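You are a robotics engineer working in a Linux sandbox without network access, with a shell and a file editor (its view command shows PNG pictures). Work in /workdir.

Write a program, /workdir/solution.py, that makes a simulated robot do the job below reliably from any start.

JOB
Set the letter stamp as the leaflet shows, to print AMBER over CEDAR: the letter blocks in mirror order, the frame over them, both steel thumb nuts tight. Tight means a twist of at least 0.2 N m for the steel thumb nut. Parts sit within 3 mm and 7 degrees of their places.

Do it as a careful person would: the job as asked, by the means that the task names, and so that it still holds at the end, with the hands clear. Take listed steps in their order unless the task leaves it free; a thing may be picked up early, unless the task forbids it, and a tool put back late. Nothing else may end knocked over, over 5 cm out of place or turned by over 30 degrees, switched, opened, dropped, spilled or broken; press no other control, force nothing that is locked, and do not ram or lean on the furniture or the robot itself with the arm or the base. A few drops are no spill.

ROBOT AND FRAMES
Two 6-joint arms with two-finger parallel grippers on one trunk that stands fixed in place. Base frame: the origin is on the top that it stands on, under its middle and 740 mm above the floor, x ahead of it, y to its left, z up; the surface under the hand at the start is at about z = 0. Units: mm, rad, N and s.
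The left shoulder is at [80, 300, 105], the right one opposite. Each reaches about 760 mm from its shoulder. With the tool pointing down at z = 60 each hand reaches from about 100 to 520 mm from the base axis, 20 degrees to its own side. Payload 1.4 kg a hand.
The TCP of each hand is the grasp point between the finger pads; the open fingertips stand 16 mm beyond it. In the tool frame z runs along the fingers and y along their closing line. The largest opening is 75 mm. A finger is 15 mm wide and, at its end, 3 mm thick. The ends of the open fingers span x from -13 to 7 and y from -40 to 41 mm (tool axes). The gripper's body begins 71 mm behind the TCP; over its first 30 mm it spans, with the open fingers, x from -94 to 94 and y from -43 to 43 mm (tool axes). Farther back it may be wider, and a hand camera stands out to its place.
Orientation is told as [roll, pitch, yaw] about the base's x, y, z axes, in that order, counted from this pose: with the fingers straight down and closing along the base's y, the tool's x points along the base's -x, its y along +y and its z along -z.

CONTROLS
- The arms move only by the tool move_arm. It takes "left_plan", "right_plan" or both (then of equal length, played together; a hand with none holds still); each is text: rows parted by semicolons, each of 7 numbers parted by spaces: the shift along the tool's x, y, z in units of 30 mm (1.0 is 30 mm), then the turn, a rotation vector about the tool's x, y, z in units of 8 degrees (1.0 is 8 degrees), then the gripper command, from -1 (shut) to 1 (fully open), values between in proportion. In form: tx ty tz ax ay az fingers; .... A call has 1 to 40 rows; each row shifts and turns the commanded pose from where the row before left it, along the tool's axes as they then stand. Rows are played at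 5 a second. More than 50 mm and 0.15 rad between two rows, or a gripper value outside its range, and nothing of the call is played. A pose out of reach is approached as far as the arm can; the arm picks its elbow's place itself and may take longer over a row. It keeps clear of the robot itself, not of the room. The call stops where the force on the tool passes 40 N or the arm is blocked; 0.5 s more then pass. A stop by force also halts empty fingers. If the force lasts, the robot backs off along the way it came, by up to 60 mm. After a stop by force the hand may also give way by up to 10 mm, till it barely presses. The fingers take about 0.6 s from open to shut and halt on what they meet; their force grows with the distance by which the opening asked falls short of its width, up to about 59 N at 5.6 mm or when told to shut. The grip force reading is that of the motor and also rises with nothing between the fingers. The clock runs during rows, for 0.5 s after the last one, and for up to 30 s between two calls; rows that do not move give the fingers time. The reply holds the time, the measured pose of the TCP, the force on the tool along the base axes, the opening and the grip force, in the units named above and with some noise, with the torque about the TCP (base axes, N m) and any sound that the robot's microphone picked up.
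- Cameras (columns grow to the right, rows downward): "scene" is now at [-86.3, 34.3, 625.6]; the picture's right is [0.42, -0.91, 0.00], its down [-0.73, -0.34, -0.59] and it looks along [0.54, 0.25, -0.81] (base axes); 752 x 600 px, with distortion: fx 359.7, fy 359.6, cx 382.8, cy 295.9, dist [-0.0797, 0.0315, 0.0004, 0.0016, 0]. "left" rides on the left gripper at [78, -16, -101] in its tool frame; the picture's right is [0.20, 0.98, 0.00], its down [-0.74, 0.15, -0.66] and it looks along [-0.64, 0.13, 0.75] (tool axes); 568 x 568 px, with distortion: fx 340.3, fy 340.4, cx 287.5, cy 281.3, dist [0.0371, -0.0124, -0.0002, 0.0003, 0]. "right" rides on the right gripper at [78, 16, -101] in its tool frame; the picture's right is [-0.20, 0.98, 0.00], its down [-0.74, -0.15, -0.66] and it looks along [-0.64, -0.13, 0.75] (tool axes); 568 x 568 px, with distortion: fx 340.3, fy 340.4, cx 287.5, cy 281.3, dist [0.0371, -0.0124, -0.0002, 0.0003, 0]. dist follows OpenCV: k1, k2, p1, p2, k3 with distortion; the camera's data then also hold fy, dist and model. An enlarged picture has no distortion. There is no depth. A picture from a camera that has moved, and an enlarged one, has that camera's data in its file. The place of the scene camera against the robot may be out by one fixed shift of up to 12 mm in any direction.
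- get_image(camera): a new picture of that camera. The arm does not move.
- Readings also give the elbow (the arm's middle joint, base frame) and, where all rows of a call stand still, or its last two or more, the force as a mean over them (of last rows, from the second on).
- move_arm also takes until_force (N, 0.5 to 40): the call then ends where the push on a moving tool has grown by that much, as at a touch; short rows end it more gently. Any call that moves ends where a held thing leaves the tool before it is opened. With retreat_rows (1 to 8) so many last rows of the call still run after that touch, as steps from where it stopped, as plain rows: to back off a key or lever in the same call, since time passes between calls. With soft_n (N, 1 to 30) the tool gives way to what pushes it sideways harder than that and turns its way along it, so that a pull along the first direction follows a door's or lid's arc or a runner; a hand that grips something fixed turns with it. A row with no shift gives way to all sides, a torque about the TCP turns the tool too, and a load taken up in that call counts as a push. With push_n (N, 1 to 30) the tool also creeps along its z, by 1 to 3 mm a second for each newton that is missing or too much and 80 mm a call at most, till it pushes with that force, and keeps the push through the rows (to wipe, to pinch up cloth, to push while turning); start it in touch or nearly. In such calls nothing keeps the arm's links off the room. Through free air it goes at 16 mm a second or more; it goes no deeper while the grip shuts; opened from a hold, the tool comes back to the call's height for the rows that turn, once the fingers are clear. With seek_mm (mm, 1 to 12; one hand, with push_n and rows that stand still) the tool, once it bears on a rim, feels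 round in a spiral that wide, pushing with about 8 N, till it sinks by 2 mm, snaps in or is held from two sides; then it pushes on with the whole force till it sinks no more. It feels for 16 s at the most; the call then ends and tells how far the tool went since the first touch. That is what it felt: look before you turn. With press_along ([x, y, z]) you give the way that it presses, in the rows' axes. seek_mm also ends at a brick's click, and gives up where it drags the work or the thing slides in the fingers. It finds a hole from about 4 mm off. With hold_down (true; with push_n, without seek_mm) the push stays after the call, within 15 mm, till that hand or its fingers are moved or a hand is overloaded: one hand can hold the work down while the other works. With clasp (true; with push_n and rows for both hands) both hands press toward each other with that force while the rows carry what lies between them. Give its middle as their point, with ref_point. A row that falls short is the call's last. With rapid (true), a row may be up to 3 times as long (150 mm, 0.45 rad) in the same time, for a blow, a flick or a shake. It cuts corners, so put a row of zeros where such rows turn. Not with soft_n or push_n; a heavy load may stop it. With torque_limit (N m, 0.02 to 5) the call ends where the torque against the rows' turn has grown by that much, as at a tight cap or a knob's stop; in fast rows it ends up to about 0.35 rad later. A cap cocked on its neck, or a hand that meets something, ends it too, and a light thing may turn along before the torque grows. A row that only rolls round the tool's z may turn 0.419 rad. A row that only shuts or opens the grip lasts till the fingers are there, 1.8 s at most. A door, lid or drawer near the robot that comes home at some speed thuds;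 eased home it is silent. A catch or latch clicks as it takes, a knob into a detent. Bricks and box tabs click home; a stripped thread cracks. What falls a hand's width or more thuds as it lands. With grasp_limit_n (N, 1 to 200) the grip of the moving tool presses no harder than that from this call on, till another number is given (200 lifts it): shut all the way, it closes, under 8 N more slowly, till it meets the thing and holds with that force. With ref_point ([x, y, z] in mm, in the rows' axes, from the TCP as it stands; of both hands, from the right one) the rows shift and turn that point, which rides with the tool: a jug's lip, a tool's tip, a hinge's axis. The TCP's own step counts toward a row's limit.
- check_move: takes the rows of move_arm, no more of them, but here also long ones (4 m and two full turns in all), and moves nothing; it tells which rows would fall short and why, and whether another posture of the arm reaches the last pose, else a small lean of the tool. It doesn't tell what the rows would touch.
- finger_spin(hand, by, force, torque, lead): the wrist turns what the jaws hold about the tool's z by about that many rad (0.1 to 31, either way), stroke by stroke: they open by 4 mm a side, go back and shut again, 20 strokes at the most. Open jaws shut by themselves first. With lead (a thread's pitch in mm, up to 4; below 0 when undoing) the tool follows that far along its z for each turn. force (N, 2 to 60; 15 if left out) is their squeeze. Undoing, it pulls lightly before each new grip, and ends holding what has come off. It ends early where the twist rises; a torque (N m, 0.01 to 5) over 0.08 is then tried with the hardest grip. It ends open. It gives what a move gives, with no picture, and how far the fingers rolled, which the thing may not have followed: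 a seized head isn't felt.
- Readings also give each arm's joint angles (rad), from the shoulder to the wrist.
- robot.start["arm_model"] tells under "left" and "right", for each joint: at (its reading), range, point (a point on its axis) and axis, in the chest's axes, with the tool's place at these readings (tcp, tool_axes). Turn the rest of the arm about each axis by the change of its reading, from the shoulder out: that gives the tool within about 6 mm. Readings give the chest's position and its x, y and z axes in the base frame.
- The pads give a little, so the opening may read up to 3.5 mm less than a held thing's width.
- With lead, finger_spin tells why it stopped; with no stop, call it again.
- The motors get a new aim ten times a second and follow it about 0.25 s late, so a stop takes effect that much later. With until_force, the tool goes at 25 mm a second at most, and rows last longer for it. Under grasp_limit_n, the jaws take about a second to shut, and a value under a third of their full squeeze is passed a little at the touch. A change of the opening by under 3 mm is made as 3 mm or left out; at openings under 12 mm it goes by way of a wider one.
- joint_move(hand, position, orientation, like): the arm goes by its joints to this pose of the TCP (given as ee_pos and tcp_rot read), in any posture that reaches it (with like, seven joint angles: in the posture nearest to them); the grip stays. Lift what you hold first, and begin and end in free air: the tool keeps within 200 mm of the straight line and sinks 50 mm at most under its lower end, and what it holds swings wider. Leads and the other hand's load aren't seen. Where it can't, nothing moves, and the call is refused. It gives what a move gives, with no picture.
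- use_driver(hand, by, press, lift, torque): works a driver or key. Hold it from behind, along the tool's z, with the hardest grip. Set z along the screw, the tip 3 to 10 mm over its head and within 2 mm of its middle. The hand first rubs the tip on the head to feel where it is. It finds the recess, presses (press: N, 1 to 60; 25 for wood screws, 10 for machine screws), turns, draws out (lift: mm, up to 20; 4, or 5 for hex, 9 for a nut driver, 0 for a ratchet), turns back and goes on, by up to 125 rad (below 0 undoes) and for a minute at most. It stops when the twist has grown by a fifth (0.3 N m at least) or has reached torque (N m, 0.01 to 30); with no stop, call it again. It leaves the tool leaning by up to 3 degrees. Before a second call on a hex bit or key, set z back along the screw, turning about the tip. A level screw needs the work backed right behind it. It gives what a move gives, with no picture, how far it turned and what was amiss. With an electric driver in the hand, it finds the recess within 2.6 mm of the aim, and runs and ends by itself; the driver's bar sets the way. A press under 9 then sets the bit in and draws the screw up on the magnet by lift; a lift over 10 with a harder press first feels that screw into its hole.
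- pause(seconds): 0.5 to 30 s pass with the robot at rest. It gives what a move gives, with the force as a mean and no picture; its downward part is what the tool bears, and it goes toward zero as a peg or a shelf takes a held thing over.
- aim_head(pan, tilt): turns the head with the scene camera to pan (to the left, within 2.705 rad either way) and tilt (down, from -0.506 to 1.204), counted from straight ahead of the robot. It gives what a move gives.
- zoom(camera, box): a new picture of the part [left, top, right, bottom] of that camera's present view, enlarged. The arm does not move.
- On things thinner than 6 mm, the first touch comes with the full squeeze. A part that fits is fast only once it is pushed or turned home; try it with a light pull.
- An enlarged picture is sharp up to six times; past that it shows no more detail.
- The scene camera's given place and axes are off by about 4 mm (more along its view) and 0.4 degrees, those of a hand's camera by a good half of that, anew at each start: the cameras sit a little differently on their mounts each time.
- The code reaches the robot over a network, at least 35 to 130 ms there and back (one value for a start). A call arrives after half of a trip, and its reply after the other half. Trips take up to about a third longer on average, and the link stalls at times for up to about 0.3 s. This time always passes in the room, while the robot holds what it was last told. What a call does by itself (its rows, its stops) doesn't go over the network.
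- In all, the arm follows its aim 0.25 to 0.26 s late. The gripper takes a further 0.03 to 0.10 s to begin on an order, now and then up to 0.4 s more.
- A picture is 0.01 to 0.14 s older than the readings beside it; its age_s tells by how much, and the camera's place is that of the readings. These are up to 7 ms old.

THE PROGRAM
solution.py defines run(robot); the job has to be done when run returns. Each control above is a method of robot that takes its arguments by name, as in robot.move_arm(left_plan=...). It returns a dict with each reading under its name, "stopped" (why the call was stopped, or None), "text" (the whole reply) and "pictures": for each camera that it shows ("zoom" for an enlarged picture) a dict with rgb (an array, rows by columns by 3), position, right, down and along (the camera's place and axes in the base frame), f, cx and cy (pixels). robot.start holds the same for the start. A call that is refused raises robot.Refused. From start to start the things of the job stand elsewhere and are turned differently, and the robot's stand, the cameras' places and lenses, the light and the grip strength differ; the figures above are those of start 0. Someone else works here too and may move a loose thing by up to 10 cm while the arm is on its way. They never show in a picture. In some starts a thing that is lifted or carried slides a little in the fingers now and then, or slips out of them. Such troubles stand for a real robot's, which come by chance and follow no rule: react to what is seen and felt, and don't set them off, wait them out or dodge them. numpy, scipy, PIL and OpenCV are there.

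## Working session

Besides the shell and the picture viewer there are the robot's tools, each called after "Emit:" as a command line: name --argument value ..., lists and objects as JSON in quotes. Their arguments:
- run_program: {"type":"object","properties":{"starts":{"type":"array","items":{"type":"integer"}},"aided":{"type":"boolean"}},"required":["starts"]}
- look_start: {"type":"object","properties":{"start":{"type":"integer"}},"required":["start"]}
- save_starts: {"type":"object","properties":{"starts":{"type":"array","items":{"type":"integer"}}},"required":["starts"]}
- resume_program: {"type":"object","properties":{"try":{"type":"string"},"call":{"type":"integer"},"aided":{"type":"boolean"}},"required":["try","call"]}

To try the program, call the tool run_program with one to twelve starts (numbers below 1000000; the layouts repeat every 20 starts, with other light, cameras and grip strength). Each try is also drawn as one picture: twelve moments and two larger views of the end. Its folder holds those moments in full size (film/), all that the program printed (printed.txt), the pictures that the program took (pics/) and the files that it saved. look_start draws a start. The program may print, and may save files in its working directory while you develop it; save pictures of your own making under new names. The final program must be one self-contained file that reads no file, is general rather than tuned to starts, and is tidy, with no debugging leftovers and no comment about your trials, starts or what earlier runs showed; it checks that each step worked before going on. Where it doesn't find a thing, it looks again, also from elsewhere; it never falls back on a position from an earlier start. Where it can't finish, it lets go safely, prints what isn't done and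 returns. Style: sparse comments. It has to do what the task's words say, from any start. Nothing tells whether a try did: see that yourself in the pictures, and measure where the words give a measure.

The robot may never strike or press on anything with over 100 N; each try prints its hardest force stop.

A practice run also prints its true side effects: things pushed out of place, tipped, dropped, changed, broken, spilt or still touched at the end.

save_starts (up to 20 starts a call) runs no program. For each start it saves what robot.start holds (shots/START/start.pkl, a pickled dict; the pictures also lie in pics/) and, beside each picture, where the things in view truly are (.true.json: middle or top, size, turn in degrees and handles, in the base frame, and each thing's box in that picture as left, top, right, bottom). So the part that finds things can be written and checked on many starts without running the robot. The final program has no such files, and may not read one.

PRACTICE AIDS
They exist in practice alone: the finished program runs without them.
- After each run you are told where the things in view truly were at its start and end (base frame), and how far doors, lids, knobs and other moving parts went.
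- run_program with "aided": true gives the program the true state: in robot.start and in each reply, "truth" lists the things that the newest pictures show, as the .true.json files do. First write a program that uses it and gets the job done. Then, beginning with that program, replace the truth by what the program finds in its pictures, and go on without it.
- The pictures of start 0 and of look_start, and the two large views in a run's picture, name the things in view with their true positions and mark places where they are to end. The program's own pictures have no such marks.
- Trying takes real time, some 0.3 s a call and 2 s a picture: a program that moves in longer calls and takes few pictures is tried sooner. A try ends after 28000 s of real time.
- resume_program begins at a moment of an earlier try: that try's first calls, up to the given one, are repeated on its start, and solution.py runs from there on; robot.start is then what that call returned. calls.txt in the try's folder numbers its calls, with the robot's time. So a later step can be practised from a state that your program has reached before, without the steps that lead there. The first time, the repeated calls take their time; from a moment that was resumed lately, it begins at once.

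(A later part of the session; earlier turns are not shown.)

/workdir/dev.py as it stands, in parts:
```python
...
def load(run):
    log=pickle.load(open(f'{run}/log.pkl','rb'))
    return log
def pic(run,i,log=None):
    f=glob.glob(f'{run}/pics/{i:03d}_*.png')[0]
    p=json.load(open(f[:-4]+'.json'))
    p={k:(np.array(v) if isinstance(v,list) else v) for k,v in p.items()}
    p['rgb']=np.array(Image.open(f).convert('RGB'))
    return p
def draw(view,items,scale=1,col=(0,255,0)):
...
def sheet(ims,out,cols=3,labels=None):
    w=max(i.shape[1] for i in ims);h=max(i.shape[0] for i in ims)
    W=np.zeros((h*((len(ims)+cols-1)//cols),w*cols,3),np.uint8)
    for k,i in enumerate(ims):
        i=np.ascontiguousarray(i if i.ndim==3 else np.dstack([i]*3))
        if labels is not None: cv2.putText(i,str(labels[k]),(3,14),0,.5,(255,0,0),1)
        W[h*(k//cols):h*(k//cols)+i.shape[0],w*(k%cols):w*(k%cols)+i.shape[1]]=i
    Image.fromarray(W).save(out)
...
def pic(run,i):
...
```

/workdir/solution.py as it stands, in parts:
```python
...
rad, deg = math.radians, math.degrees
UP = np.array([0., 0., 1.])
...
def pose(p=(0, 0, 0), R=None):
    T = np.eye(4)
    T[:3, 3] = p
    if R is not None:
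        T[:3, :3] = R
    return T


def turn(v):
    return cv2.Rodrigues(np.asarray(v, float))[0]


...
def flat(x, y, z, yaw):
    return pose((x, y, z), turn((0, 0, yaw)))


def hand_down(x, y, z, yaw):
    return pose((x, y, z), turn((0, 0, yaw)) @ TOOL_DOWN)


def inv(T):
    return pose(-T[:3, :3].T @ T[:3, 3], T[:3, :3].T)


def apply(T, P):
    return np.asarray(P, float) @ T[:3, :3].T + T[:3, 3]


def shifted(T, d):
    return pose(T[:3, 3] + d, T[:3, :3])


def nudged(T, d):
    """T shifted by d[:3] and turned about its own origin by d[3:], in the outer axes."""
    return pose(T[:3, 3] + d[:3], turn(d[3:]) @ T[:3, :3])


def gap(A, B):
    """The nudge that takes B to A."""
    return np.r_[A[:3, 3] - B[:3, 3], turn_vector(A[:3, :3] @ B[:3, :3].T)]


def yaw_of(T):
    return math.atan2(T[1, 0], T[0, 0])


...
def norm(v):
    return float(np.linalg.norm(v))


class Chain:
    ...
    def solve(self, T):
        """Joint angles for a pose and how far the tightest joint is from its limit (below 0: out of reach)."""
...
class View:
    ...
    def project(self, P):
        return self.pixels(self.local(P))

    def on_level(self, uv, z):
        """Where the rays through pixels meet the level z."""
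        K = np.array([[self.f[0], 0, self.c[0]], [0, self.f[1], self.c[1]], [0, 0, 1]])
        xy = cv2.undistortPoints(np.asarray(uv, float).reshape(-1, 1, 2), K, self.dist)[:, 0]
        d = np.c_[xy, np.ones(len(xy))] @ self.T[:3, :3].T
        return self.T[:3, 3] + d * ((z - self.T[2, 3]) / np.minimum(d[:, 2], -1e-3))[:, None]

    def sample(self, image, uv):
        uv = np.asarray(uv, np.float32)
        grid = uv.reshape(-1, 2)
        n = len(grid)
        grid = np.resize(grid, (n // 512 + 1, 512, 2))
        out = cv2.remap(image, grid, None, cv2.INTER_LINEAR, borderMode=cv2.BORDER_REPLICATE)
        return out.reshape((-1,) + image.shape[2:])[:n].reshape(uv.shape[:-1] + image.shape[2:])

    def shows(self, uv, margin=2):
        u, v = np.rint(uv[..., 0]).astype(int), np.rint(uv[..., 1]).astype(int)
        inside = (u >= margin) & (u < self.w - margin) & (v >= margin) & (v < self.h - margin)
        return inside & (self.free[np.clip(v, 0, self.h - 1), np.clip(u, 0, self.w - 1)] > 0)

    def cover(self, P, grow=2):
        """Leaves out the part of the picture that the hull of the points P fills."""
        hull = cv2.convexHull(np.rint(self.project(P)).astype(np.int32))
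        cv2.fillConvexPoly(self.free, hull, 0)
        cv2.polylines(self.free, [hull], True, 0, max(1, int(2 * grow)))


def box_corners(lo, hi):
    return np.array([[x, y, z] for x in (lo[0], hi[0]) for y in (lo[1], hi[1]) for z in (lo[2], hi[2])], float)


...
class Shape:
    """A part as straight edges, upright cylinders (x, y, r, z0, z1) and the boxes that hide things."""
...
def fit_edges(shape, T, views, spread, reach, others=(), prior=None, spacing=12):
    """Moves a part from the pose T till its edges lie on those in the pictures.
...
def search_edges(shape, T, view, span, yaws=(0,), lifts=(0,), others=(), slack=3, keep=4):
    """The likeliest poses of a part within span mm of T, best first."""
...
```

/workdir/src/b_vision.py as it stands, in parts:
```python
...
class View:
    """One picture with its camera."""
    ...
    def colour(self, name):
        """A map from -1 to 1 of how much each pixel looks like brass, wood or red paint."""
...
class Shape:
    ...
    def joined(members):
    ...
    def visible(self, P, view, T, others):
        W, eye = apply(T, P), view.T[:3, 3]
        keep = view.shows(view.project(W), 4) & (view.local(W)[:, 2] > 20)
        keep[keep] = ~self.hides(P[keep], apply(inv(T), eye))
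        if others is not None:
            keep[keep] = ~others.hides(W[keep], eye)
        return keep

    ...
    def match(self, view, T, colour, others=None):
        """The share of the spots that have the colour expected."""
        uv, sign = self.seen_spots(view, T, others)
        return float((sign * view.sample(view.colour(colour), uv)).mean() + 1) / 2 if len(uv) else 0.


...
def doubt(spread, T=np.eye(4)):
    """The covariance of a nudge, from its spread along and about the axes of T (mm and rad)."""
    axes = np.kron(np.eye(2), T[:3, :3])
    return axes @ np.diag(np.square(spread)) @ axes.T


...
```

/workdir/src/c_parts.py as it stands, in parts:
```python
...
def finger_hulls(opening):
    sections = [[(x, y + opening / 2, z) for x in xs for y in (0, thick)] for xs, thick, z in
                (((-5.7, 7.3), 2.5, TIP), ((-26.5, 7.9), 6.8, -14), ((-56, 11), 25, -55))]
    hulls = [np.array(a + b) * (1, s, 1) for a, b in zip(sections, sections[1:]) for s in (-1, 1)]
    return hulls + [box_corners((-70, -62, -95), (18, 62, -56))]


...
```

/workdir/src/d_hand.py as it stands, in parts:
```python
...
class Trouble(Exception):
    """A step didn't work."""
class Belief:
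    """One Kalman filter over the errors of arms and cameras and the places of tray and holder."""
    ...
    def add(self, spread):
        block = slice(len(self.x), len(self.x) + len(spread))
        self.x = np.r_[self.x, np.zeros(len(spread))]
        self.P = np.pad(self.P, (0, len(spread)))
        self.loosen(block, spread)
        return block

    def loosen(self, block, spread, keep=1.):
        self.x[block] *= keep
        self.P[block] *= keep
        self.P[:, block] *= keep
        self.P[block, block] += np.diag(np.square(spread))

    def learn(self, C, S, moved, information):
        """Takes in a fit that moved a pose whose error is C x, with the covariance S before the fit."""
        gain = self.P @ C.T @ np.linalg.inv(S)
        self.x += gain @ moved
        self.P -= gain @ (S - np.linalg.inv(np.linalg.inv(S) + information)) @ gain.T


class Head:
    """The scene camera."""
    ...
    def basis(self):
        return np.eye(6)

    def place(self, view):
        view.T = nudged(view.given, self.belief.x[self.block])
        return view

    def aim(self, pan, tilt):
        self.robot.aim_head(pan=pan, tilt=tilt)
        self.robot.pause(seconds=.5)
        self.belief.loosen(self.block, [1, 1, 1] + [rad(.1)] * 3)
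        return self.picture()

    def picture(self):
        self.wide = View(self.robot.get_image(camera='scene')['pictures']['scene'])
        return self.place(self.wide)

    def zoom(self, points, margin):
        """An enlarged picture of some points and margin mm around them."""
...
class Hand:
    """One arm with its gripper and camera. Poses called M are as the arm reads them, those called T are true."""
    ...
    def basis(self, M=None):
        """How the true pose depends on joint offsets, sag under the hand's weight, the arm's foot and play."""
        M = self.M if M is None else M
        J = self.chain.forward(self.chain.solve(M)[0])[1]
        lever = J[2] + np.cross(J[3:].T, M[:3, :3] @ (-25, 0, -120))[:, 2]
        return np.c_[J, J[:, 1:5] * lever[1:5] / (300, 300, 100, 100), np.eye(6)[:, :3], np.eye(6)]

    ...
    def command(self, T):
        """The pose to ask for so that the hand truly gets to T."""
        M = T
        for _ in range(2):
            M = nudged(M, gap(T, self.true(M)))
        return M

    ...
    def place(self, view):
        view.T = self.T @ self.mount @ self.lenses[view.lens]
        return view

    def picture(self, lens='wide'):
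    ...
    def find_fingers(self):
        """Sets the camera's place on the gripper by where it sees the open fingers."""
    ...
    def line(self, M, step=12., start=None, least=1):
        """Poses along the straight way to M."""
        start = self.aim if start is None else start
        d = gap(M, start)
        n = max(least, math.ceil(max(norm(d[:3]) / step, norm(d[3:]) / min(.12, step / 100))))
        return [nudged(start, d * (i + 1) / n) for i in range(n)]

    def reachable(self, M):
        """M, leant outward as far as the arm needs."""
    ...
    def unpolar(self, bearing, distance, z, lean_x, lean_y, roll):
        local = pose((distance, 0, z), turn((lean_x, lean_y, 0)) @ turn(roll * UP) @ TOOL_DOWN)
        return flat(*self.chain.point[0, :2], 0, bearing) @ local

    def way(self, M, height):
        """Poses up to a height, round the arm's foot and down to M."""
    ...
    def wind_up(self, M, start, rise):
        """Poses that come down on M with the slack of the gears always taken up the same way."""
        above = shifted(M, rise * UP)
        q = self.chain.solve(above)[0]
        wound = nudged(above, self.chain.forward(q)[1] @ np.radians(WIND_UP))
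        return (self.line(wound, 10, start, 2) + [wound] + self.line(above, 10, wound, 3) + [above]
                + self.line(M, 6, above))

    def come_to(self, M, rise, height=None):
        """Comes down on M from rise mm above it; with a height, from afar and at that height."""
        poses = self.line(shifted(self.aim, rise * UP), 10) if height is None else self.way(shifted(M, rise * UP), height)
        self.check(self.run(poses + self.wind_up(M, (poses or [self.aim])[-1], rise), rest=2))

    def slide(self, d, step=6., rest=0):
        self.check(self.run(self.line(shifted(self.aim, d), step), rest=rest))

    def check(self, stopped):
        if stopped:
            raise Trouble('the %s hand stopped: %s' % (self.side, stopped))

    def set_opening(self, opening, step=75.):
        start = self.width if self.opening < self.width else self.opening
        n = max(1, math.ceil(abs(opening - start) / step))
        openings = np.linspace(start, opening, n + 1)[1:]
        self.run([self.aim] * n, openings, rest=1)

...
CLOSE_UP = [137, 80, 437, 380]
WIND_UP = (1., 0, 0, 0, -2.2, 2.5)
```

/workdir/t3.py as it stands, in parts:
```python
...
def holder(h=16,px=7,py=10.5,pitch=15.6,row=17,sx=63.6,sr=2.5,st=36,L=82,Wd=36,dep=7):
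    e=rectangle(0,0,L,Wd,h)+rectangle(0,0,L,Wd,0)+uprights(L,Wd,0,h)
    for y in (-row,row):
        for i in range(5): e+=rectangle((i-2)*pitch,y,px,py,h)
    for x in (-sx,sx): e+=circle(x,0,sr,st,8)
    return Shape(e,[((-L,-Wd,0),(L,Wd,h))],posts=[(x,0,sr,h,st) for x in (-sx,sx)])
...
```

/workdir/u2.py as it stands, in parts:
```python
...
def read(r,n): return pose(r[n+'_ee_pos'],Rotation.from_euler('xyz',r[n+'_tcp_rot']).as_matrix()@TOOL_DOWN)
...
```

```bash
cd /workdir; sed -i 's/WIND_UP = (1., 0, 0, 0, -2.2, 2.5)/WIND_UP = (1., 0, 0, 0, 2.1, 2.5)/' src/d_hand.py
cat > src/e_world.py <<'E'


# ---------------------------------------------------------------- the things on the table

class Landmark:
    """The tray or the holder: it lies flat, and the parts on it tell the cameras where they are."""

    def __init__(self, belief, name, shape, colour):
        self.belief, self.name, self.shape, self.colour = belief, name, shape, colour
        self.block = belief.add([0, 0, 0])

    @property
    def T(self):
        x, y, yaw = self.belief.x[self.block]
        return flat(x, y, 0, yaw)

    def put(self, T):
        self.belief.loosen(self.block, [10, 10, rad(3)], 0.)
        self.belief.x[self.block] = T[0, 3], T[1, 3], yaw_of(T)


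class Part:
    """A letter block, the frame or a nut. It goes with its base: a landmark or a hand."""

    def __init__(self, name, shape, base, local):
        self.name, self.shape, self.base, self.local = name, shape, base, local
        self.done = False

    @property
    def T(self):
        return self.base.T @ self.local

    def put(self, T, base=None):
        self.base = base or self.base
        self.local = inv(self.base.T) @ T


class World:
    def __init__(self, robot):
        self.robot, self.belief = robot, Belief()
        self.head = Head(robot, self.belief)
        self.hands = [Hand(robot, self.belief, side) for side in ('left', 'right')]
        self.tray = Landmark(self.belief, 'tray', TRAY, 'wood')
        self.holder = Landmark(self.belief, 'holder', HOLDER, 'brass')
        self.parts = []
        self.clutter = np.zeros((0, 3))

    def group(self, mark, without=None):
        return Shape.joined([(mark.shape, np.eye(4))]
                            + [(p.shape, p.local) for p in self.parts if p.base is mark and p is not without])

    def around(self, *things):
        """All that may hide these things."""
        return Shape.joined([(t.shape, t.T) for t in self.parts + [self.holder]
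                             if t not in things and getattr(t, 'base', None) not in things])

    def sight(self, eye, view, mark, without=None):
        """Lays a landmark and its parts on a picture, and learns from that where the camera and the landmark are."""
        shape, L, others = self.group(mark, without), mark.T, self.around(mark)
        carry = np.eye(6)
        carry[:3, 3:] = np.cross(np.eye(3), L[:3, 3] - eye.T[:3, 3]).T
        C = np.zeros((6, len(self.belief.x)))
        C[:, eye.block] = -carry @ eye.basis()
        C[[0, 1, 5], mark.block] = np.eye(3)
        S = C @ self.belief.P @ C.T + doubt([.1] * 3 + [rad(.05)] * 3)
        spread = np.sqrt(np.diag(S))
        eye.place(view)

        def fitted(U):
            fit = fit_edges(shape, U, [view], S, 4.5, others, L)
            fit.match = shape.match(view, fit.T, mark.colour, others)
            return fit

        def good(fit):
            return fit.count > 25 and fit.support > .55 and fit.match > .8

        fits = [fitted(L)] if max(spread[:3]) < 2.5 else []
        if not fits or not good(fits[0]):
            found = search_edges(shape, L, view, 12 + 3 * max(spread[:2]), steps(2 * spread[5], rad(3)),
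                                 steps(1.5 * spread[2], view.local(L[:3, 3])[2] / 25), others, mark.colour)
            fits += [fitted(U) for _, U in found]
        fit = max(fits, key=lambda f: f.support + f.match, default=None)
        if fit is None or not good(fit):
            return None
        self.belief.learn(C, S, gap(fit.T, L), fit.information)
        eye.place(view)
        return fit

    def refit(self, part, views, spread, reach=4.):
        """Fits a part by itself, near where it is thought to be."""
        T, others = part.T, self.around(part)
        spacing = 6 * views[0].f[0] / views[0].local(T[:3, 3])[2] / 2
        return fit_edges(part.shape, T, views, doubt(spread, T), reach, others, spacing=max(6., spacing))

    def patch(self, view, mark, level, half):
        """The likeliest pose of a landmark, by its colour alone."""
        cell = 4.
        X, Y = np.meshgrid(np.arange(-40, 680, cell), np.arange(-520, 520, cell))
        uv = view.project(np.stack([X, Y, X * 0 + level], -1))
        seen = np.where(view.shows(uv), view.sample(view.colour(mark.colour), uv), -1).astype(np.float32)
        reach = np.arange(-(half[0] + 50) // cell, (half[0] + 50) // cell + 1) * cell
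        A, B = np.meshgrid(reach, reach)
        best = (-1., None)
        for yaw in np.radians(np.arange(-180, 0, 3)):
            out = np.maximum(abs(A * math.cos(yaw) + B * math.sin(yaw)) - half[0],
                             abs(B * math.cos(yaw) - A * math.sin(yaw)) - half[1])
            inside, edge, outside = out < 0, (out < 0) & (out > -14), (out > 4) & (out < 18)
            kernel = inside / inside.sum() + edge / edge.sum() - outside / outside.sum()
            score = cv2.filter2D(seen, -1, kernel, anchor=(int(np.argmin(abs(reach))),) * 2, borderType=cv2.BORDER_REPLICATE)
            i = np.unravel_index(score.argmax(), score.shape)
            best = max(best, (score[i], flat(X[i], Y[i], 0, yaw)), key=lambda b: b[0])
        return best[1]

    def strip_side(self, view):
        """Above 0 where the holder's red strip is seen on its front, below 0 where it is on its back; else 0."""
        T, vote = self.holder.T, 0.
        eye = apply(inv(T), view.T[:3, 3])
        for side in (-1, 1):
            P = np.array([(x, side * 36.1, z) for x in np.linspace(-25, 25, 11) for z in (11.5, 13, 14.5)])
            P = P[HOLDER.visible(P, view, T, self.around(self.holder))]
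            facing = (side * eye[1] - 36) / norm(eye)
            if len(P) > 12 and facing > .06:
                uv = view.project(apply(T, P))
                red = (view.sample(view.colour('red'), uv) > 0).mean()
                brass = (view.sample(view.colour('brass'), uv) > 0).mean()
                vote += -side * (red > .4) + side * (brass > .8 and facing > .15)
        return vote

    def survey(self):
        wide = self.head.aim(0., 1.)
        self.tray.put(self.patch(wide, self.tray, 8, (160, 89)))
        self.holder.put(self.patch(wide, self.holder, 17, (83, 38)))
        for y, row in ((-11.15, 'AABCDEE'), (-55.15, 'KLMPRRT')):
            for i, name in enumerate(row):
                self.parts.append(Part(name, LETTER, self.tray, flat((i - 3) * 42, y, TRAY_FLOOR, 0)))
        self.parts.append(Part('frame', FRAME, self.tray, flat(-60, 47, 17.35, 0)))
        self.parts += [Part('nut', NUT, self.tray, flat(x, 46.85, TRAY_FLOOR, 0)) for x in (58, 116)]
        for mark, half in ((self.tray, (160, 89)), (self.holder, (82, 36))):
            view = self.head.zoom(apply(mark.T, box_corners((*np.negative(half), 0), (*half, 30))), 25)
            if not self.sight(self.head, view, mark):
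                raise Trouble('the %s is not in sight' % mark.name)
        self.strip = self.strip_side(view)
        if self.strip < 0:
            self.belief.x[self.holder.block.start + 2] += math.pi
        self.map_clutter(self.head.place(wide))

    def map_clutter(self, view):
        """Takes every outline outside the job's things for the top of something tall."""
        for mark, half in ((self.tray, (164, 93)), (self.holder, (86, 40))):
            view.cover(apply(mark.T, box_corners((*np.negative(half), 0), (*half, 40))), 3)
        tone = cv2.GaussianBlur(view.tone, (0, 0), .8)
        steep = np.hypot(*(np.linalg.norm(cv2.Sobel(tone, cv2.CV_32F, *o, scale=1 / 8), axis=2) for o in ((1, 0), (0, 1))))
        v, u = np.nonzero((steep > .06) & (view.free > 0))
        P = np.unique(np.rint(view.on_level(np.c_[u, v], TALL) / 8), axis=0) * 8
        local = apply(inv(self.tray.T), P)
        self.clutter = P[(local[:, 1] < 0) | (abs(local[:, 0]) > 165)]

    def clearance(self, T):
        """Roughly how far the gripper's bulk stays from the table's things, the leaflet and the robot."""
        P = apply(T, GRIPPER)
        local = apply(inv(self.tray.T), P)
        room = [P[:, 2] - 48, 100 + .2 * local[:, 2] - local[:, 1]]
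        for x, y, r in ((-15, 0, 40), *((*h.chain.point[0, :2], 60) for h in self.hands)):
            room.append(np.hypot(P[:, 0] - x, P[:, 1] - y) - r)
        near = self.clutter[np.linalg.norm(self.clutter[:, :2] - T[:2, 3], axis=1) < 170]
        if len(near):
            apart = np.linalg.norm(P[:, None, :2] - near[:, :2], axis=2).min(1)
            room.append(np.maximum(apart - 8, P[:, 2] - TALL) + 8)
        return float(np.min(room))


def steps(half, step):
    n = int(half / step + .5)
    return np.arange(-n, n + 1) * step


TALL = 105.
GRIPPER = np.array([(x, s * y, z) for s in (-1, 1) for x, y, z in
                    ((-100, 0, -52), (-100, 48, -58), (-45, 48, -58), (12, 48, -58), (-60, 25, -45), (55, 30, -85),
                     (96, 38, -80), (96, 0, -80), (100, 38, -125), (-90, 45, -160), (5, 45, -160))], float)
E
cat > src/f_job.py <<'E'


# ---------------------------------------------------------------- the job

CARRY = 84.


def grip_on(height, yaw, lean, offset=0.):
    """The tool's pose in a part's axes, with the fingertips at that height."""
    return hand_down(0, 0, height, yaw) @ pose(R=turn((0, lean, 0))) @ pose((offset, 0, -TIP))


def letter_grips(yaws):
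    return [(grip_on(LETTER_TOP - 9.5, rad(yaw), rad(lean), 1.2), (lean / 12) ** 2)
            for yaw in yaws for lean in (0, -7, 7, -14, 14, -21, 21)]


class Job:
    def __init__(self, robot):
        self.robot, self.world = robot, World(robot)
        self.holder, self.tray = self.world.holder, self.world.tray
        self.hand = None

    def park(self, hand):
        outward = math.copysign(1, hand.chain.point[0, 1])
        hand.check(hand.run(hand.way(hand.reachable(hand.unpolar(outward * rad(15), 200, 165, 0, -.1, 0)), 165)))

    def use(self, hand):
        if self.hand not in (None, hand):
            self.park(self.hand)
        fresh, self.hand = self.hand is not hand, hand
        return fresh

    def strain(self, hand, T, rise=26.):
        """The cost of working at T: high near the joints' limits and near other things."""
        M = hand.command(T)
        margin = min(hand.chain.solve(shifted(M, z * UP))[1] for z in (-3, rise))
        if margin < .045:
            return math.inf
        return (max(0., .2 - margin) / .08) ** 2 + (max(0., 20 - self.world.clearance(T)) / 7) ** 2

    def plan(self, part, goal, grips):
        """The cheapest (cost, hand, grip) to take a part to the goal."""
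        best = (math.inf, None, None)
        for hand in self.world.hands:
            for grip, cost in grips:
                cost += 1.5 * (hand is not self.hand)
                for T in (part, goal):
                    cost += self.strain(hand, T @ grip) if cost < best[0] else 0
                best = min(best, (cost, hand, grip), key=lambda b: b[0])
        return best

    def look(self, mark, lens='wide', without=None):
        view = self.hand.picture(lens)
        if not self.world.sight(self.hand, view, mark, without):
            raise Trouble('the %s is not where it was' % mark.name)
        return view

    def arrive(self, hand, T, mark, opening):
        """Brings the empty hand over T; a hand that is new here first looks from higher up."""
        if self.use(hand):
            high = hand.reachable(shifted(hand.command(T), (100 - T[2, 3]) * UP))
            hand.check(hand.run(hand.way(high, 165) + hand.wind_up(high, high, 0), rest=2))
            self.look(mark)
        hand.opening = opening
        hand.come_to(hand.command(T), 8, CARRY)

    def settle(self, goal, rise, tolerance):
        """Corrects the hand's pose till it is at goal(), which takes a fresh look each time."""
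        hand = self.hand
        for attempt in range(4):
            miss = gap(goal(), hand.T)
            if norm(miss[:2]) < tolerance and abs(miss[5]) < rad(tolerance) and norm(miss[3:5]) < rad(1.5) or attempt == 3:
                return miss
            hand.come_to(nudged(hand.aim, miss), rise)

    def take(self, hand, part, grip, width):
        rise = 19.
        self.arrive(hand, shifted(part.T @ grip, rise * UP), self.tray, width + 12)

        def goal():
            view = self.look(self.tray, without=part)
            fit = self.world.refit(part, [view], (2, 2, .02, 1e-4, 1e-4, .1))
            if fit.support < .5:
                raise Trouble('%s is not where it was' % part.name)
            part.put(fit.T)
            return shifted(part.T @ grip, rise * UP)

        miss = self.settle(goal, 6, 1.2)
        hand.slide((0, 0, miss[2] - rise), rest=1)
        if not hand.grip(width):
            raise Trouble('%s was not gripped' % part.name)
        self.look(self.tray, without=part)
        part.put(part.T, hand)
        hand.slide(12 * UP, 4)

    def in_hand(self, part, view):
        """Measures how the part sits between the fingers."""
        part.local[1, 3] = 0
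        fit = self.world.refit(part, [view], (1.5, .4, 1.5, .02, .06, .015))
        if fit.support < .5:
            raise Trouble('%s is not in the hand' % part.name)
        part.put(fit.T)

    def insert(self, part, pocket, side):
        """Puts the held letter into its pocket, lowest corner first."""
        hand = self.hand
        lean = turn((rad(2.5), side * rad(4), 0))
        corner = np.array([side * 6.5, -10, 0])

        def at(x, y, z, R=lean):
            letter = pose(corner + (-side * x, y, z + POCKET_DEPTH), R) @ pose(-corner)
            return self.holder.T @ pocket @ letter @ inv(part.local)

        def goal(height):
            self.in_hand(part, self.look(self.holder))
            return at(1.2, 1.2, height)

        hand.come_to(hand.command(at(1.2, 1.2, 24)), 6, CARRY + 4)
        hand.come_to(nudged(hand.aim, gap(goal(5), hand.T)), 19, 0)
        self.settle(lambda: goal(5), 19, .7)
        start, base = hand.aim, hand.T
        poses = [hand.aim]
        for T, n in ((at(1.2, 1.2, -2.5), 4), (at(-1.5, -1.5, -3), 4), (at(-.8, -.8, -5.5, np.eye(3)), 4)):
            hand.run(hand.line(nudged(start, gap(T, base)), 3, least=n), rest=1)
            self.in_hand(part, self.look(self.holder))
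            print('   ', gap(part.T, self.holder.T @ pocket) * (1, 1, 1, 57, 57, 57), hand.reply[hand.side + '_wrist_force'])
        hand.set_opening(21)
        hand.slide(24 * UP, 5, rest=2)
        part.base, part.local = self.holder, pocket
        view = self.look(self.holder, without=part)
        fit = self.world.refit(part, [view], (1, 1, 3, .05, .05, .03))
        print(part.name, 'set', gap(fit.T, part.T) * (1, 1, 1, 57, 57, 57), fit.support)

    def set_letter(self, name, pocket):
        world = self.world
        part = next(p for p in world.parts if p.name == name and not p.done)
        cost, hand, grip = self.plan(part.T, self.holder.T @ pocket, letter_grips((0, 180)))
        print(name, cost, hand and hand.side)
        self.take(hand, part, grip, 15)
        self.insert(part, pocket, -1)
        part.done = True

    def run(self):
        for hand in self.world.hands:
            self.park(hand)
            hand.find_fingers()
        self.world.survey()
        for word, y in ROWS:
            for i, name in enumerate(word[::-1]):
                self.set_letter(name, flat((i - 2) * PITCH, y, RIM - POCKET_DEPTH, 0))
        self.park(self.hand)


def run(robot):
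    try:
        Job(robot).run()
    except Trouble as trouble:
        print('Not done:', trouble)
E
cat > devlog.py <<'E'


import pickle, time as _time
np.set_printoptions(precision=2,suppress=True,linewidth=200)
_LOG=open('dev.txt','w')
def D(*a): print(*a,file=_LOG,flush=True)
_p=print
def print(*a,**k):
    _p(*a,**k)
    if 'file' not in k: D(*a)
U6=np.array([1,1,1,57.3,57.3,57.3])
class Logged:
    def __init__(s,robot):
        s._r=robot; s.start=robot.start; s.Refused=robot.Refused; s.log=[('start',{},s.strip(robot.start))]; s.pics=0
    def strip(s,r):
        r=dict(r); r['pictures']={c:{k:v for k,v in p.items() if k!='rgb'} for c,p in r.get('pictures',{}).items()}
        return r
    def __getattr__(s,n):
        def f(**k):
            try: r=getattr(s._r,n)(**k)
            except s._r.Refused as e:
                s.log.append((n,k,{'refused':str(e)})); D('REFUSED',n,e); raise
            s.log.append((n,k,s.strip(r)))
            if r.get('pictures'): s.pics+=1
            if r.get('stopped') or 'out of reach' in r['text']: D('  STOP',len(s.log)-1,r.get('stopped'),r['text'][:150].replace('\n',' | '))
            for key in r:
                if 'sound' in key or 'heard' in key: D('  SOUND',len(s.log)-1,r[key])
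            return r
        return f
_R=[None]; _FITS=[]
def _n(): return len(_R[0].log)-1
def _wrap(cls,name,after):
    old=getattr(cls,name,None)
    if old is None: return
    def new(self,*a,**k):
        r=old(self,*a,**k); after(self,r,*a,**k); return r
    setattr(cls,name,new)
_sight=World.sight
def sight(self,eye,view,mark,without=None):
    L=mark.T; V=eye.place(view).T; t=_time.process_time(); r=_sight(self,eye,view,mark,without)
    D('  [%d] sight'%_n(),getattr(eye,'side','head'),mark.name,None if r is None else (gap(r.T,L)*U6,round(r.support,2),round(r.match,2),r.count),round(_time.process_time()-t,1))
    _FITS.append((_n(),view.T,view.lens,getattr(eye,'width',None),[(p.name,p.T) for p in self.parts+[self.holder,self.tray]],eye.T))
    return r
World.sight=sight
def _refit(self,r,part,views,*a,**k):
    D('  [%d] refit'%_n(),part.name,gap(r.T,part.T)*U6,round(r.support,2),r.count, 'local' if isinstance(part.base,Hand) else '', (inv(part.base.T)@r.T)[:3,3] if isinstance(part.base,Hand) else '')
    if _FITS: _FITS[-1][4].append(('*'+part.name,r.T))
_wrap(World,'refit',_refit)
_wrap(Job,'settle',lambda s,r,*a,**k:D('  [%d] settled'%_n(),r*U6))
_wrap(Hand,'find_fingers',lambda s,r:D('fingers',s.side,r,gap(s.mount,np.eye(4))*U6))
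_wrap(Hand,'grip',lambda s,r,*a,**k:D('  [%d] grip'%_n(),s.width,r))
_run=run
def run(robot):
    r=_R[0]=Logged(robot)
    try: _run(r)
    finally:
        pickle.dump(r.log,open('log.pkl','wb')); pickle.dump(_FITS,open('fits.pkl','wb'))
        _p('calls',len(r.log),'pics',r.pics)
E
cat > build.sh <<'E'
#!/bin/sh
cd /workdir; cat src/*.py > solution.py; [ "$1" = final ] || cat devlog.py >> solution.py; python -c "import solution"
E
chmod +x build.sh; ./build.sh
```

```text
(no output)
```

Emit:
run_program --starts '[16]'

```text
start 16: the program ran to its end; ended at 467 s after 260 calls; force stops 0; side effects: none; picture: runs/010_start16/film.png
truly, at the start (base frame, mm): brass letter holder middle [255.0, 16.0, 21.0], turned -94.0 degrees; letter a middle [413.0, 141.0, 19.0], turned -91.0 degrees; letter a middle [413.0, 99.0, 19.0], turned -91.0 degrees; letter b middle [412.0, 57.0, 19.0], turned -91.0 degrees; letter c middle [411.0, 15.0, 19.0], turned -91.0 degrees; letter d middle [411.0, -27.0, 19.0], turned -91.0 degrees; letter e middle [410.0, -69.0, 19.0], turned -91.0 degrees; letter e middle [409.0, -111.0, 19.0], turned -91.0 degrees; letter m middle [368.0, 58.0, 19.0], turned -91.0 degrees; letter r middle [367.0, -26.0, 19.0], turned -91.0 degrees; letter r middle [366.0, -68.0, 19.0], turned -91.0 degrees; locking frame middle [470.0, 74.0, 21.0], turned -91.0 degrees; steel thumb nut middle [468.0, -44.0, 14.0], turned 89.0 degrees; steel thumb nut middle [467.0, -102.0, 14.0], turned 89.0 degrees; mould pipe middle [433.0, -225.0, 50.0], turned -90.0 degrees; mould pipe middle [343.0, -225.0, 50.0], turned -90.0 degrees
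truly, at the end (base frame, mm): brass letter holder middle [255.0, 16.0, 21.0], turned -94.0 degrees; letter a middle [270.0, -14.0, 34.0], turned -94.0 degrees; letter a middle [235.0, 35.0, 28.0], turned -94.0 degrees; letter b middle [271.0, 15.0, 25.0], turned -94.0 degrees; letter c middle [235.0, -13.0, 25.0], turned -94.0 degrees; letter d middle [237.0, 19.0, 32.0], turned -93.0 degrees; letter e middle [273.0, 33.0, 32.0], turned -94.0 degrees; letter e middle [232.0, 3.0, 26.0], turned -94.0 degrees; letter m middle [266.0, 0.0, 27.0], turned -95.0 degrees; letter r middle [274.0, 47.0, 26.0], turned -94.0 degrees; letter r middle [235.0, 49.0, 27.0], turned -96.0 degrees; locking frame middle [470.0, 74.0, 21.0], turned -91.0 degrees; steel thumb nut middle [468.0, -44.0, 14.0], turned 89.0 degrees; steel thumb nut middle [467.0, -102.0, 14.0], turned 89.0 degrees; cross divider middle [262.0, 390.0, 29.0], turned -90.0 degrees; cross divider middle [228.0, 390.0, 29.0], turned -90.0 degrees
, 2.9, 13.3]
R set [ 0.22 -0.17  0.64 -2.03  0.09  0.27] 0.9625950897810183
E 0.14877551020408353 right
    [ 0.82 -1.99  9.45 -3.83 -1.97 -0.02] [-1.5, -2.7, 4.8]
    [ 0.66 -1.74  9.34 -4.21 -2.53  0.29] [0.7, 1.1, 7.1]
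    [ 0.9  -2.18  9.38 -0.66 -1.13 -0.3 ] [1.3, 1.8, 12.1]
E set [-0.1  -0.39 -1.78  1.64 -0.32 -0.39] 0.6024982265186078
B 1.3804730787189987 right
    [ 0.11 -1.26  5.12 -4.55 -1.97  0.06] [-0.5, 0.6, 1.2]
    [-0.41 -0.42  3.32 -5.31 -1.97  0.4 ] [-1.7, -3.4, -0.1]
    [-0.26 -0.83  0.15 -1.53  0.28  0.14] [0.6, 2.7, 1.2]
B set [-0.15 -0.12  0.81 -2.01 -1.03  0.17] 0.944223746244162
M 0.8479118119350799 right
    [ 1.18 -1.06  8.39 -4.28 -2.3  -0.35] [-0.4, 2.3, 7.5]
    [ 0.95 -0.63  8.29 -4.18 -2.58 -0.17] [-1.4, -2.6, 4.2]
    [ 1.37 -0.84  8.68 -0.18 -0.79 -0.45] [-0.4, 0.2, 16.9]
M set [ 0.7  -0.39 -1.85  0.87  0.91  0.2 ] 0.5461638540607565
A 1.648775510204082 left
    [ 1.24 -1.73  8.89 -4.88 -2.38  0.16] [-0.5, 0.3, 8.3]
    [ 1.37 -1.54  8.88 -5.37 -2.85  0.33] [1.0, -2.3, 10.6]
    [ 1.51 -1.66  8.71 -1.45 -0.84  0.32] [-1.4, 1.0, 11.4]
A set [ 0.41  0.07 -0.32 -0.29  0.39 -0.24] 0.9130128735239899
R 1.648775510204082 right
    [ 1.23 -1.17  9.06 -4.08 -2.31  0.19] [0.6, 1.0, 5.2]
    [ 1.04 -1.03  8.94 -4.04 -2.64  0.37] [0.3, -1.8, 4.3]
    [ 1.5  -1.34  9.37 -0.2  -1.32 -0.17] [0.4, 3.1, 13.8]
R set [ 0.89 -0.66 -0.9   1.98  2.16  0.16] 0.6082704791439142
A 1.6487755102040835 left
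    [ 1.55 -2.25  9.   -4.49 -2.52  0.17] [0.0, -1.8, 11.1]
    [ 1.52 -2.22  9.26 -5.44 -3.08  0.13] [-0.1, -0.5, 10.6]
    [ 1.67 -2.1   8.81 -1.28 -0.97  0.19] [-1.5, 0.3, 16.1]
A set [-0.42 -0.04  0.61 -1.54  2.    0.29] 0.678445289902092
D 1.3611111111111114 left
    [ 0.77 -0.67  4.83 -5.98 -2.03 -0.16] [0.4, -1.0, 1.7]
    [-0.54 -0.86  4.17 -7.45 -2.16 -0.23] [1.2, -2.4, 2.2]
    [-0.9  -0.43  3.53 -4.96  0.38 -0.25] [-2.2, 3.5, 5.8]
D set [-0.17 -0.04  1.23  0.82 -0.44 -0.1 ] 0.7897884935156066
E 1.648775510204082 right
    [ 1.93 -1.    9.2  -4.34 -2.42 -0.17] [-0.6, 1.2, 8.8]
    [ 1.68 -0.92  9.39 -4.19 -2.69  0.08] [0.9, -0.7, 7.0]
    [ 2.15 -1.24  9.38 -0.4  -1.36 -0.13] [-0.9, 1.1, 19.6]
E set [ 0.53 -0.12 -0.29  0.93  1.99 -0.27] 0.6528476329669182
C 0.9678618983280105 right
    [ 0.3  -0.29  6.35 -4.6  -1.96  0.06] [-1.2, 1.3, 0.9]
    [-0.15 -0.    5.81 -6.43 -1.82  0.2 ] [-0.5, -3.5, 0.8]
    [-0.4  -0.57  1.4  -3.96  0.3   0.01] [0.6, 2.5, 2.8]
C set [-0.22 -0.    0.44  0.59 -0.86 -0.24] 0.9345350405331555
calls 261 pics 113
```

```bash
cd /workdir; sed -n 1,75p runs/010_start16/dev.txt | cut -c1-170; ls runs/010_start16; sed -n 1,3p runs/010_start16/calls.txt | cut -c1-200
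```

```text
fingers left True [-1.69 -1.04  1.97  0.16  0.01 -0.09]
fingers right True [ 0.55 -3.05 -4.04 -0.02 -0.04  0.04]
  [8] sight head tray (array([-4.66, -1.22,  5.89,  0.01, -0.11, -1.32]), 0.97, 0.97, 765) 0.8
  [9] sight head holder (array([-3.21, -1.78, -0.9 , -0.  , -0.07, -1.71]), 0.87, 0.93, 403) 0.5
R 1.5 right
  [11] sight right tray (array([1.79, 9.51, 2.08, 1.97, 1.14, 2.09]), 0.95, 0.97, 391) 1.0
  [13] sight right tray (array([-0.2 ,  0.35, -0.23, -0.04,  0.11,  0.02]), 0.94, 0.97, 285) 0.1
  [13] refit R [ 0.01 -0.13  0.    0.   -0.   -0.6 ] 0.97 50  
  [15] sight right tray (array([ 0.16, -0.  , -0.12, -0.  ,  0.05,  0.01]), 0.95, 0.97, 284) 0.0
  [15] refit R [ 0.01 -0.03  0.    0.   -0.    0.21] 0.96 52  
  [15] settled [ 0.03 -0.49 -0.25  0.11  0.1   0.1 ]
  [17] grip 14.1 True
  [18] sight right tray (array([-0.52,  0.03,  0.28, -0.03,  0.01, -0.02]), 0.96, 0.98, 250) 0.1
  [21] sight right holder (array([ 0.61,  0.32,  0.75,  0.06, -0.  ,  0.01]), 0.98, 1.0, 198) 0.1
  [21] refit R [-0.16 -0.07 -0.   -2.44  0.09 -0.17] 1.0 20 local [ 0.03  0.16 27.81]
  [23] sight right holder (array([-0.52,  0.8 , -0.17,  0.05, -0.04, -0.02]), 0.98, 1.0, 207) 0.1
  [23] refit R [-0.18 -0.   -0.13 -0.49 -0.06 -0.09] 1.0 20 local [ 0.04  0.18 27.94]
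  [23] settled [-0.3  -0.5  -2.16  0.33  0.11  0.21]
  [25] sight right holder (array([ 0.29,  0.01, -0.76,  0.08, -0.05, -0.08]), 0.97, 1.0, 212) 0.1
  [25] refit R [-0.17  0.19 -0.13  0.12 -0.12 -0.06] 1.0 20 local [-0.14  0.18 28.05]
    [ 1.12 -1.58  9.62 -4.28 -2.25  0.06] [0.7, 4.6, 9.3]
  [27] sight right holder (array([-1.64,  1.38, -0.11,  0.08,  0.05,  0.1 ]), 0.96, 1.0, 213) 0.1
  [27] refit R [-0.15  0.06 -0.14 -0.01 -0.11 -0.04] 1.0 20 local [-0.2   0.16 28.19]
    [ 0.87 -1.34  9.65 -4.43 -2.39  0.23] [-1.9, -3.6, 4.4]
  [29] sight right holder (array([ 0.76, -1.1 , -0.9 , -0.05, -0.06, -0.07]), 0.95, 1.0, 215) 0.1
  [29] refit R [-0.15  0.05 -0.07 -0.05 -0.08 -0.06] 0.99 20 local [-0.23  0.16 28.26]
    [ 1.27 -1.76  9.84 -0.42 -1.22 -0.12] [1.2, 2.9, 13.3]
  [32] sight right holder (array([-0.2 ,  0.47,  0.88,  0.05,  0.08,  0.06]), 0.95, 0.97, 204) 0.0
  [32] refit R [ 0.22 -0.17  0.64 -2.04  0.09  0.27] 0.96 38  
R set [ 0.22 -0.17  0.64 -2.03  0.09  0.27] 0.9625950897810183
E 0.14877551020408353 right
  [34] sight right tray (array([ 0.86, -0.71, -0.9 , -0.09,  0.1 , -0.02]), 0.93, 0.97, 313) 0.1
  [34] refit E [-0.   -0.13  0.    0.   -0.   -0.4 ] 0.97 52  
  [36] sight right tray (array([ 0.2 , -0.1 ,  0.15, -0.02,  0.01, -0.  ]), 0.96, 0.96, 308) 0.1
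  [36] refit E [ 0.02  0.06  0.    0.   -0.    0.31] 0.95 52  
  [36] settled [-0.12  0.56  1.73  0.08  0.04  0.31]
  [38] grip 14.1 True
  [39] sight right tray (array([-0.47,  0.07,  0.05, -0.01, -0.02,  0.01]), 0.95, 0.97, 285) 0.1
  [42] sight right holder (array([ 0.25, -0.14,  0.49,  0.01, -0.01,  0.05]), 0.97, 1.0, 183) 0.1
  [42] refit E [-0.1  -0.08  0.13 -3.67  0.25 -0.21] 1.0 19 local [-0.71  0.08 28.78]
  [44] sight right holder (array([-0.17,  0.62, -0.  ,  0.06, -0.04,  0.02]), 0.97, 1.0, 174) 0.0
  [44] refit E [-0.16 -0.07 -0.07 -0.57 -0.07 -0.09] 1.0 20 local [-0.63  0.15 28.84]
  [46] sight right holder (array([ 0.11, -0.05,  0.03,  0.04,  0.02, -0.01]), 0.97, 1.0, 186) 0.1
  [46] refit E [-0.13 -0.01 -0.04 -0.13 -0.09 -0.07] 1.0 20 local [-0.61  0.13 28.88]
  [48] sight right holder (array([-0.24,  0.1 , -0.32,  0.03,  0.  , -0.  ]), 0.97, 1.0, 181) 0.1
  [48] refit E [-0.12  0.   -0.03 -0.03 -0.08 -0.06] 1.0 20 local [-0.61  0.12 28.9 ]
  [48] settled [-0.56 -0.24  0.   -0.24 -0.19 -0.06]
  [50] sight right holder (array([-0.41,  0.07, -0.28, -0.  , -0.  ,  0.05]), 0.96, 1.0, 178) 0.1
  [50] refit E [-0.12  0.12  0.02  0.32 -0.03 -0.13] 0.97 20 local [-0.72  0.13 28.88]
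    [ 0.82 -1.99  9.45 -3.83 -1.97 -0.02] [-1.5, -2.7, 4.8]
  [52] sight right holder (array([-1.19,  0.73, -0.33,  0.04,  0.04,  0.06]), 0.95, 1.0, 178) 0.0
  [52] refit E [-0.12  0.04 -0.01  0.   -0.07 -0.08] 1.0 20 local [-0.75  0.12 28.89]
    [ 0.66 -1.74  9.34 -4.21 -2.53  0.29] [0.7, 1.1, 7.1]
  [54] sight right holder (array([ 0.67, -0.41, -0.54, -0.  , -0.04, -0.07]), 0.95, 1.0, 179) 0.0
  [54] refit E [-0.14  0.03 -0.04  0.02 -0.16 -0.  ] 0.97 20 local [-0.77  0.14 28.93]
    [ 0.9  -2.18  9.38 -0.66 -1.13 -0.3 ] [1.3, 1.8, 12.1]
  [57] sight right holder (array([0.22, 0.54, 0.94, 0.1 , 0.02, 0.06]), 0.91, 1.0, 202) 0.1
  [57] refit E [-0.1  -0.39 -1.78  1.65 -0.32 -0.39] 0.6 23  
E set [-0.1  -0.39 -1.78  1.64 -0.32 -0.39] 0.6024982265186078
B 1.3804730787189987 right
  [59] sight right tray (array([0.39, 0.89, 0.54, 0.12, 0.29, 0.03]), 0.96, 0.93, 373) 0.1
  [59] refit B [-0.04 -0.26 -0.    0.   -0.   -0.16] 0.95 54  
  [59] settled [-0.42  0.3  -0.28  0.3   0.07  0.08]
  [61] grip 14.1 True
  [62] sight right tray (array([-0.45,  0.11, -0.4 , -0.06,  0.05,  0.01]), 0.95, 0.94, 318) 0.1
  [65] sight right holder (array([ 0.5 ,  0.27,  0.22,  0.16, -0.03, -0.05]), 0.95, 0.97, 190) 0.1
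  [65] refit B [-0.13 -0.13  0.09 -3.03  0.21 -0.2 ] 1.0 25 local [ 3.56  0.11 30.86]
  [67] sight right holder (array([-0.35,  0.22, -0.2 ,  0.06,  0.11,  0.02]), 0.95, 1.0, 180) 0.1
  [67] refit B [-0.14 -0.27 -0.12 -1.11  0.02 -0.05] 1.0 26 local [ 3.85  0.13 30.9 ]
  [69] sight right holder (array([ 0.15,  0.1 ,  0.2 ,  0.04,  0.05, -0.01]), 0.96, 1.0, 176) 0.1
  [69] refit B [-0.14  0.01 -0.06 -0.3  -0.04 -0.01] 0.99 26 local [ 3.87  0.14 30.95]
  [69] settled [-0.26 -0.44 -0.27  0.33  0.04  0.13]
  [71] sight right holder (array([ 0.3 , -0.14, -0.01,  0.02,  0.02, -0.03]), 0.96, 1.0, 164) 0.0
  [71] refit B [-0.1  -0.04 -0.25 -0.49  0.02 -0.04] 0.85 14 local [ 3.97  0.11 31.18]
    [ 0.11 -1.26  5.12 -4.55 -1.97  0.06] [-0.5, 0.6, 1.2]
calls.txt
dev.txt
film
film.png
fits.pkl
log.pkl
pics
printed.txt
solution.py
1 3.1 s move_arm
2 3.2 s get_image
3 6.4 s move_arm
```

```bash
cd /workdir; cat > show.py <<'E'
"""show.py run out scale half  idx... : overlays round the fingertips"""
import sys
exec(''.join(open(f).read() for f in sorted(__import__('glob').glob('src/*.py'))))
from dev import *
def shape_of(n):
    n=n.lstrip('*'); return {'holder':HOLDER,'tray':TRAY,'frame':FRAME,'nut':NUT}.get(n,LETTER)
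def getview(run,i):
    F=[f for f in pickle.load(open(run+'/fits.pkl','rb')) if f[0]==i]
    v=View(pic(run,i))
    if not F: return v,[],None
    f=F[-1]; v.T=f[1]
    if f[3] is not None:
        for h in finger_hulls(f[3]): v.cover(apply(f[5],h),.55*v.f[0]/140)
    return v,f[4],f[5]
def show(run,i,scale,half,over=True,gain=1.3):
    v,parts,T=getview(run,i); v.rgb=pic(run,i)['rgb'].astype(np.float32)*gain
    items=[(shape_of(n),U,Shape.joined([(shape_of(m),W) for m,W in parts if m!=n and m!=n[1:] and not m.startswith('*')])) for n,U in parts if n.startswith('*') or n in('holder','tray')]
    im=draw(v,items if over else [],scale)
    if half and T is not None:
        u,w=v.project(apply(T,(0,0,20))); u,w=int(u*scale),int(w*scale); h=int(half*scale)
        im=im[max(0,w-h):w+h,max(0,u-h):u+h]
    return im
if __name__=='__main__':
    run=sys.argv[1]; scale=float(sys.argv[2]); half=int(sys.argv[3]); I=sys.argv[4:]
    sheet([show('runs/'+run,abs(int(i)),scale,half,int(i)>0) for i in I],'/tmp/a.png',3 if len(I)!=4 else 2,I)
E
python show.py 010_start16 4 62 23 -23 29 32 -57 71
```

```text
(no output)
```

View /tmp/a.png

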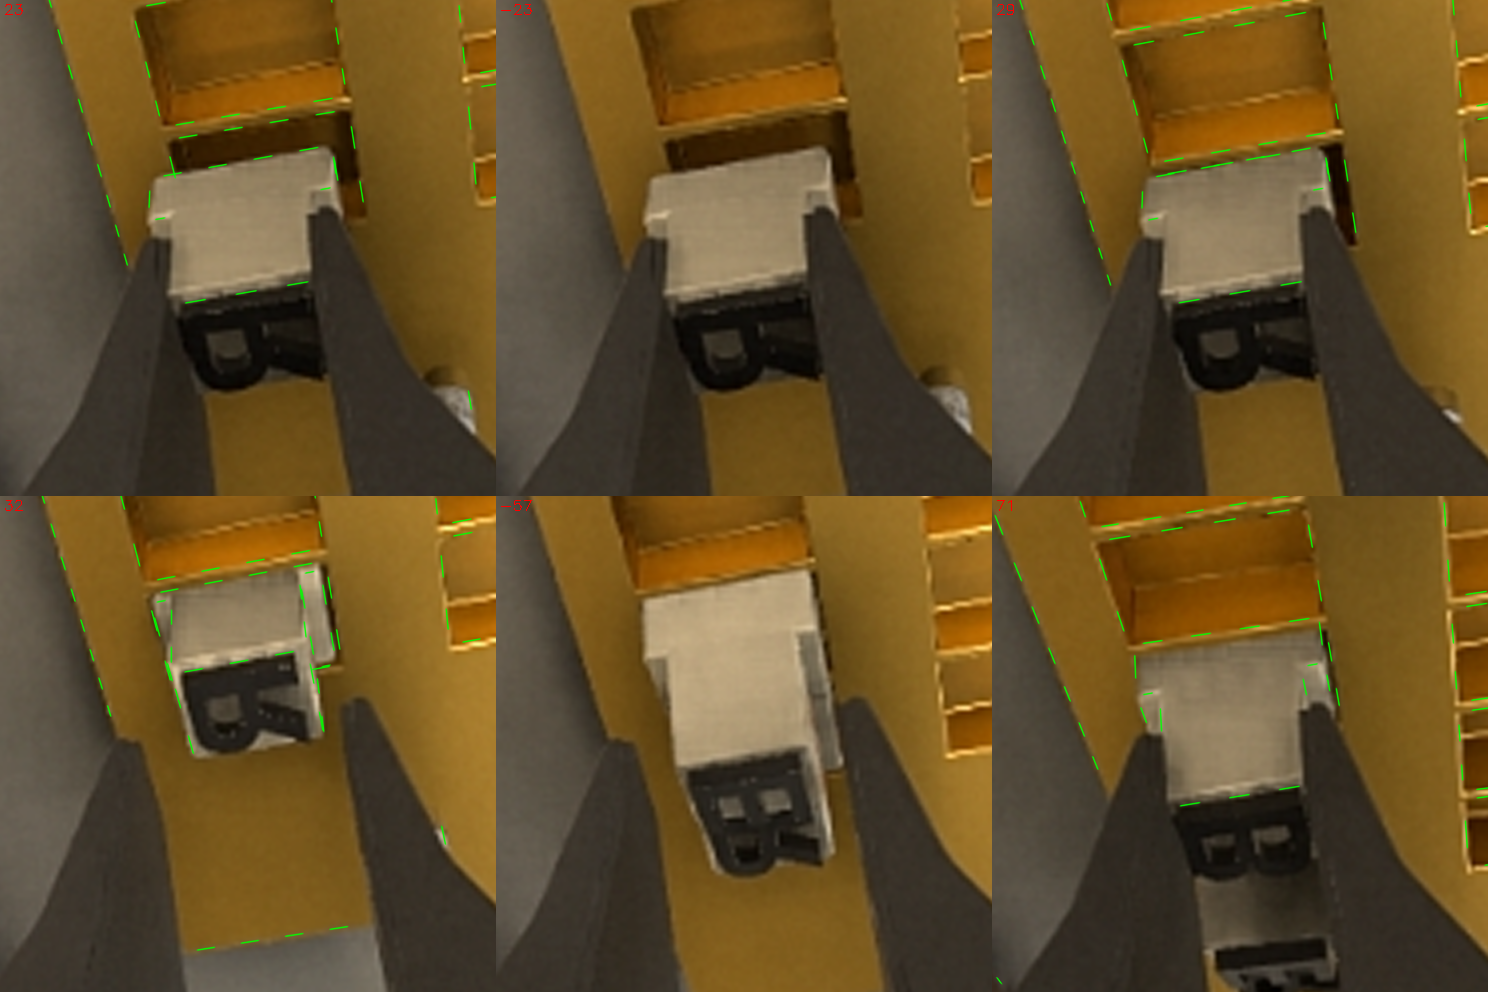

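```bash
cd /workdir; grep -n "set \[" runs/010_start16/dev.txt | cut -c1-12 | tr '\n' ' '; grep -B1 "set \[" runs/010_start16/dev.txt | grep refit | cut -c1-80; python - <<'E'
import pickle
l=pickle.load(open('/workdir/runs/010_start16/log.pkl','rb'))
print([i for i,x in enumerate(l) if x[0]=='get_image'][-36:])
E
```

```text
30:R set [ 0 59:E set [-0 84:B set [-0 113:M set [  141:A set [  171:R set [  197:A set [- 230:D set [- 258:E set [  285:C set [-   [32] refit R [ 0.22 -0.17  0.64 -2.04  0.09  0.27] 0.96 38  
  [57] refit E [-0.1  -0.39 -1.78  1.65 -0.32 -0.39] 0.6 23  
  [78] refit B [-0.15 -0.12  0.81 -2.02 -1.04  0.17] 0.94 36  
  [103] refit M [ 0.7  -0.39 -1.85  0.87  0.92  0.2 ] 0.55 23  
  [129] refit A [ 0.41  0.07 -0.32 -0.29  0.4  -0.24] 0.91 19  
  [157] refit R [ 0.89 -0.66 -0.9   1.99  2.17  0.16] 0.61 23  
  [181] refit A [-0.42 -0.04  0.61 -1.55  2.02  0.3 ] 0.68 30  
  [210] refit D [-0.17 -0.04  1.23  0.82 -0.44 -0.1 ] 0.79 29  
  [236] refit E [ 0.53 -0.12 -0.29  0.93  2.   -0.27] 0.65 26  
  [259] refit C [-0.22 -0.    0.44  0.59 -0.86 -0.24] 0.93 38  
[178, 181, 183, 185, 187, 189, 192, 195, 197, 199, 201, 203, 205, 207, 210, 213, 215, 217, 220, 223, 225, 227, 229, 231, 233, 236, 238, 240, 242, 245, 248, 250, 252, 254, 256, 259]
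```

```bash
cd /workdir; python show.py 010_start16 2.6 95 -207 -210 -223 -236 -248 -259
```

```text
(no output)
```

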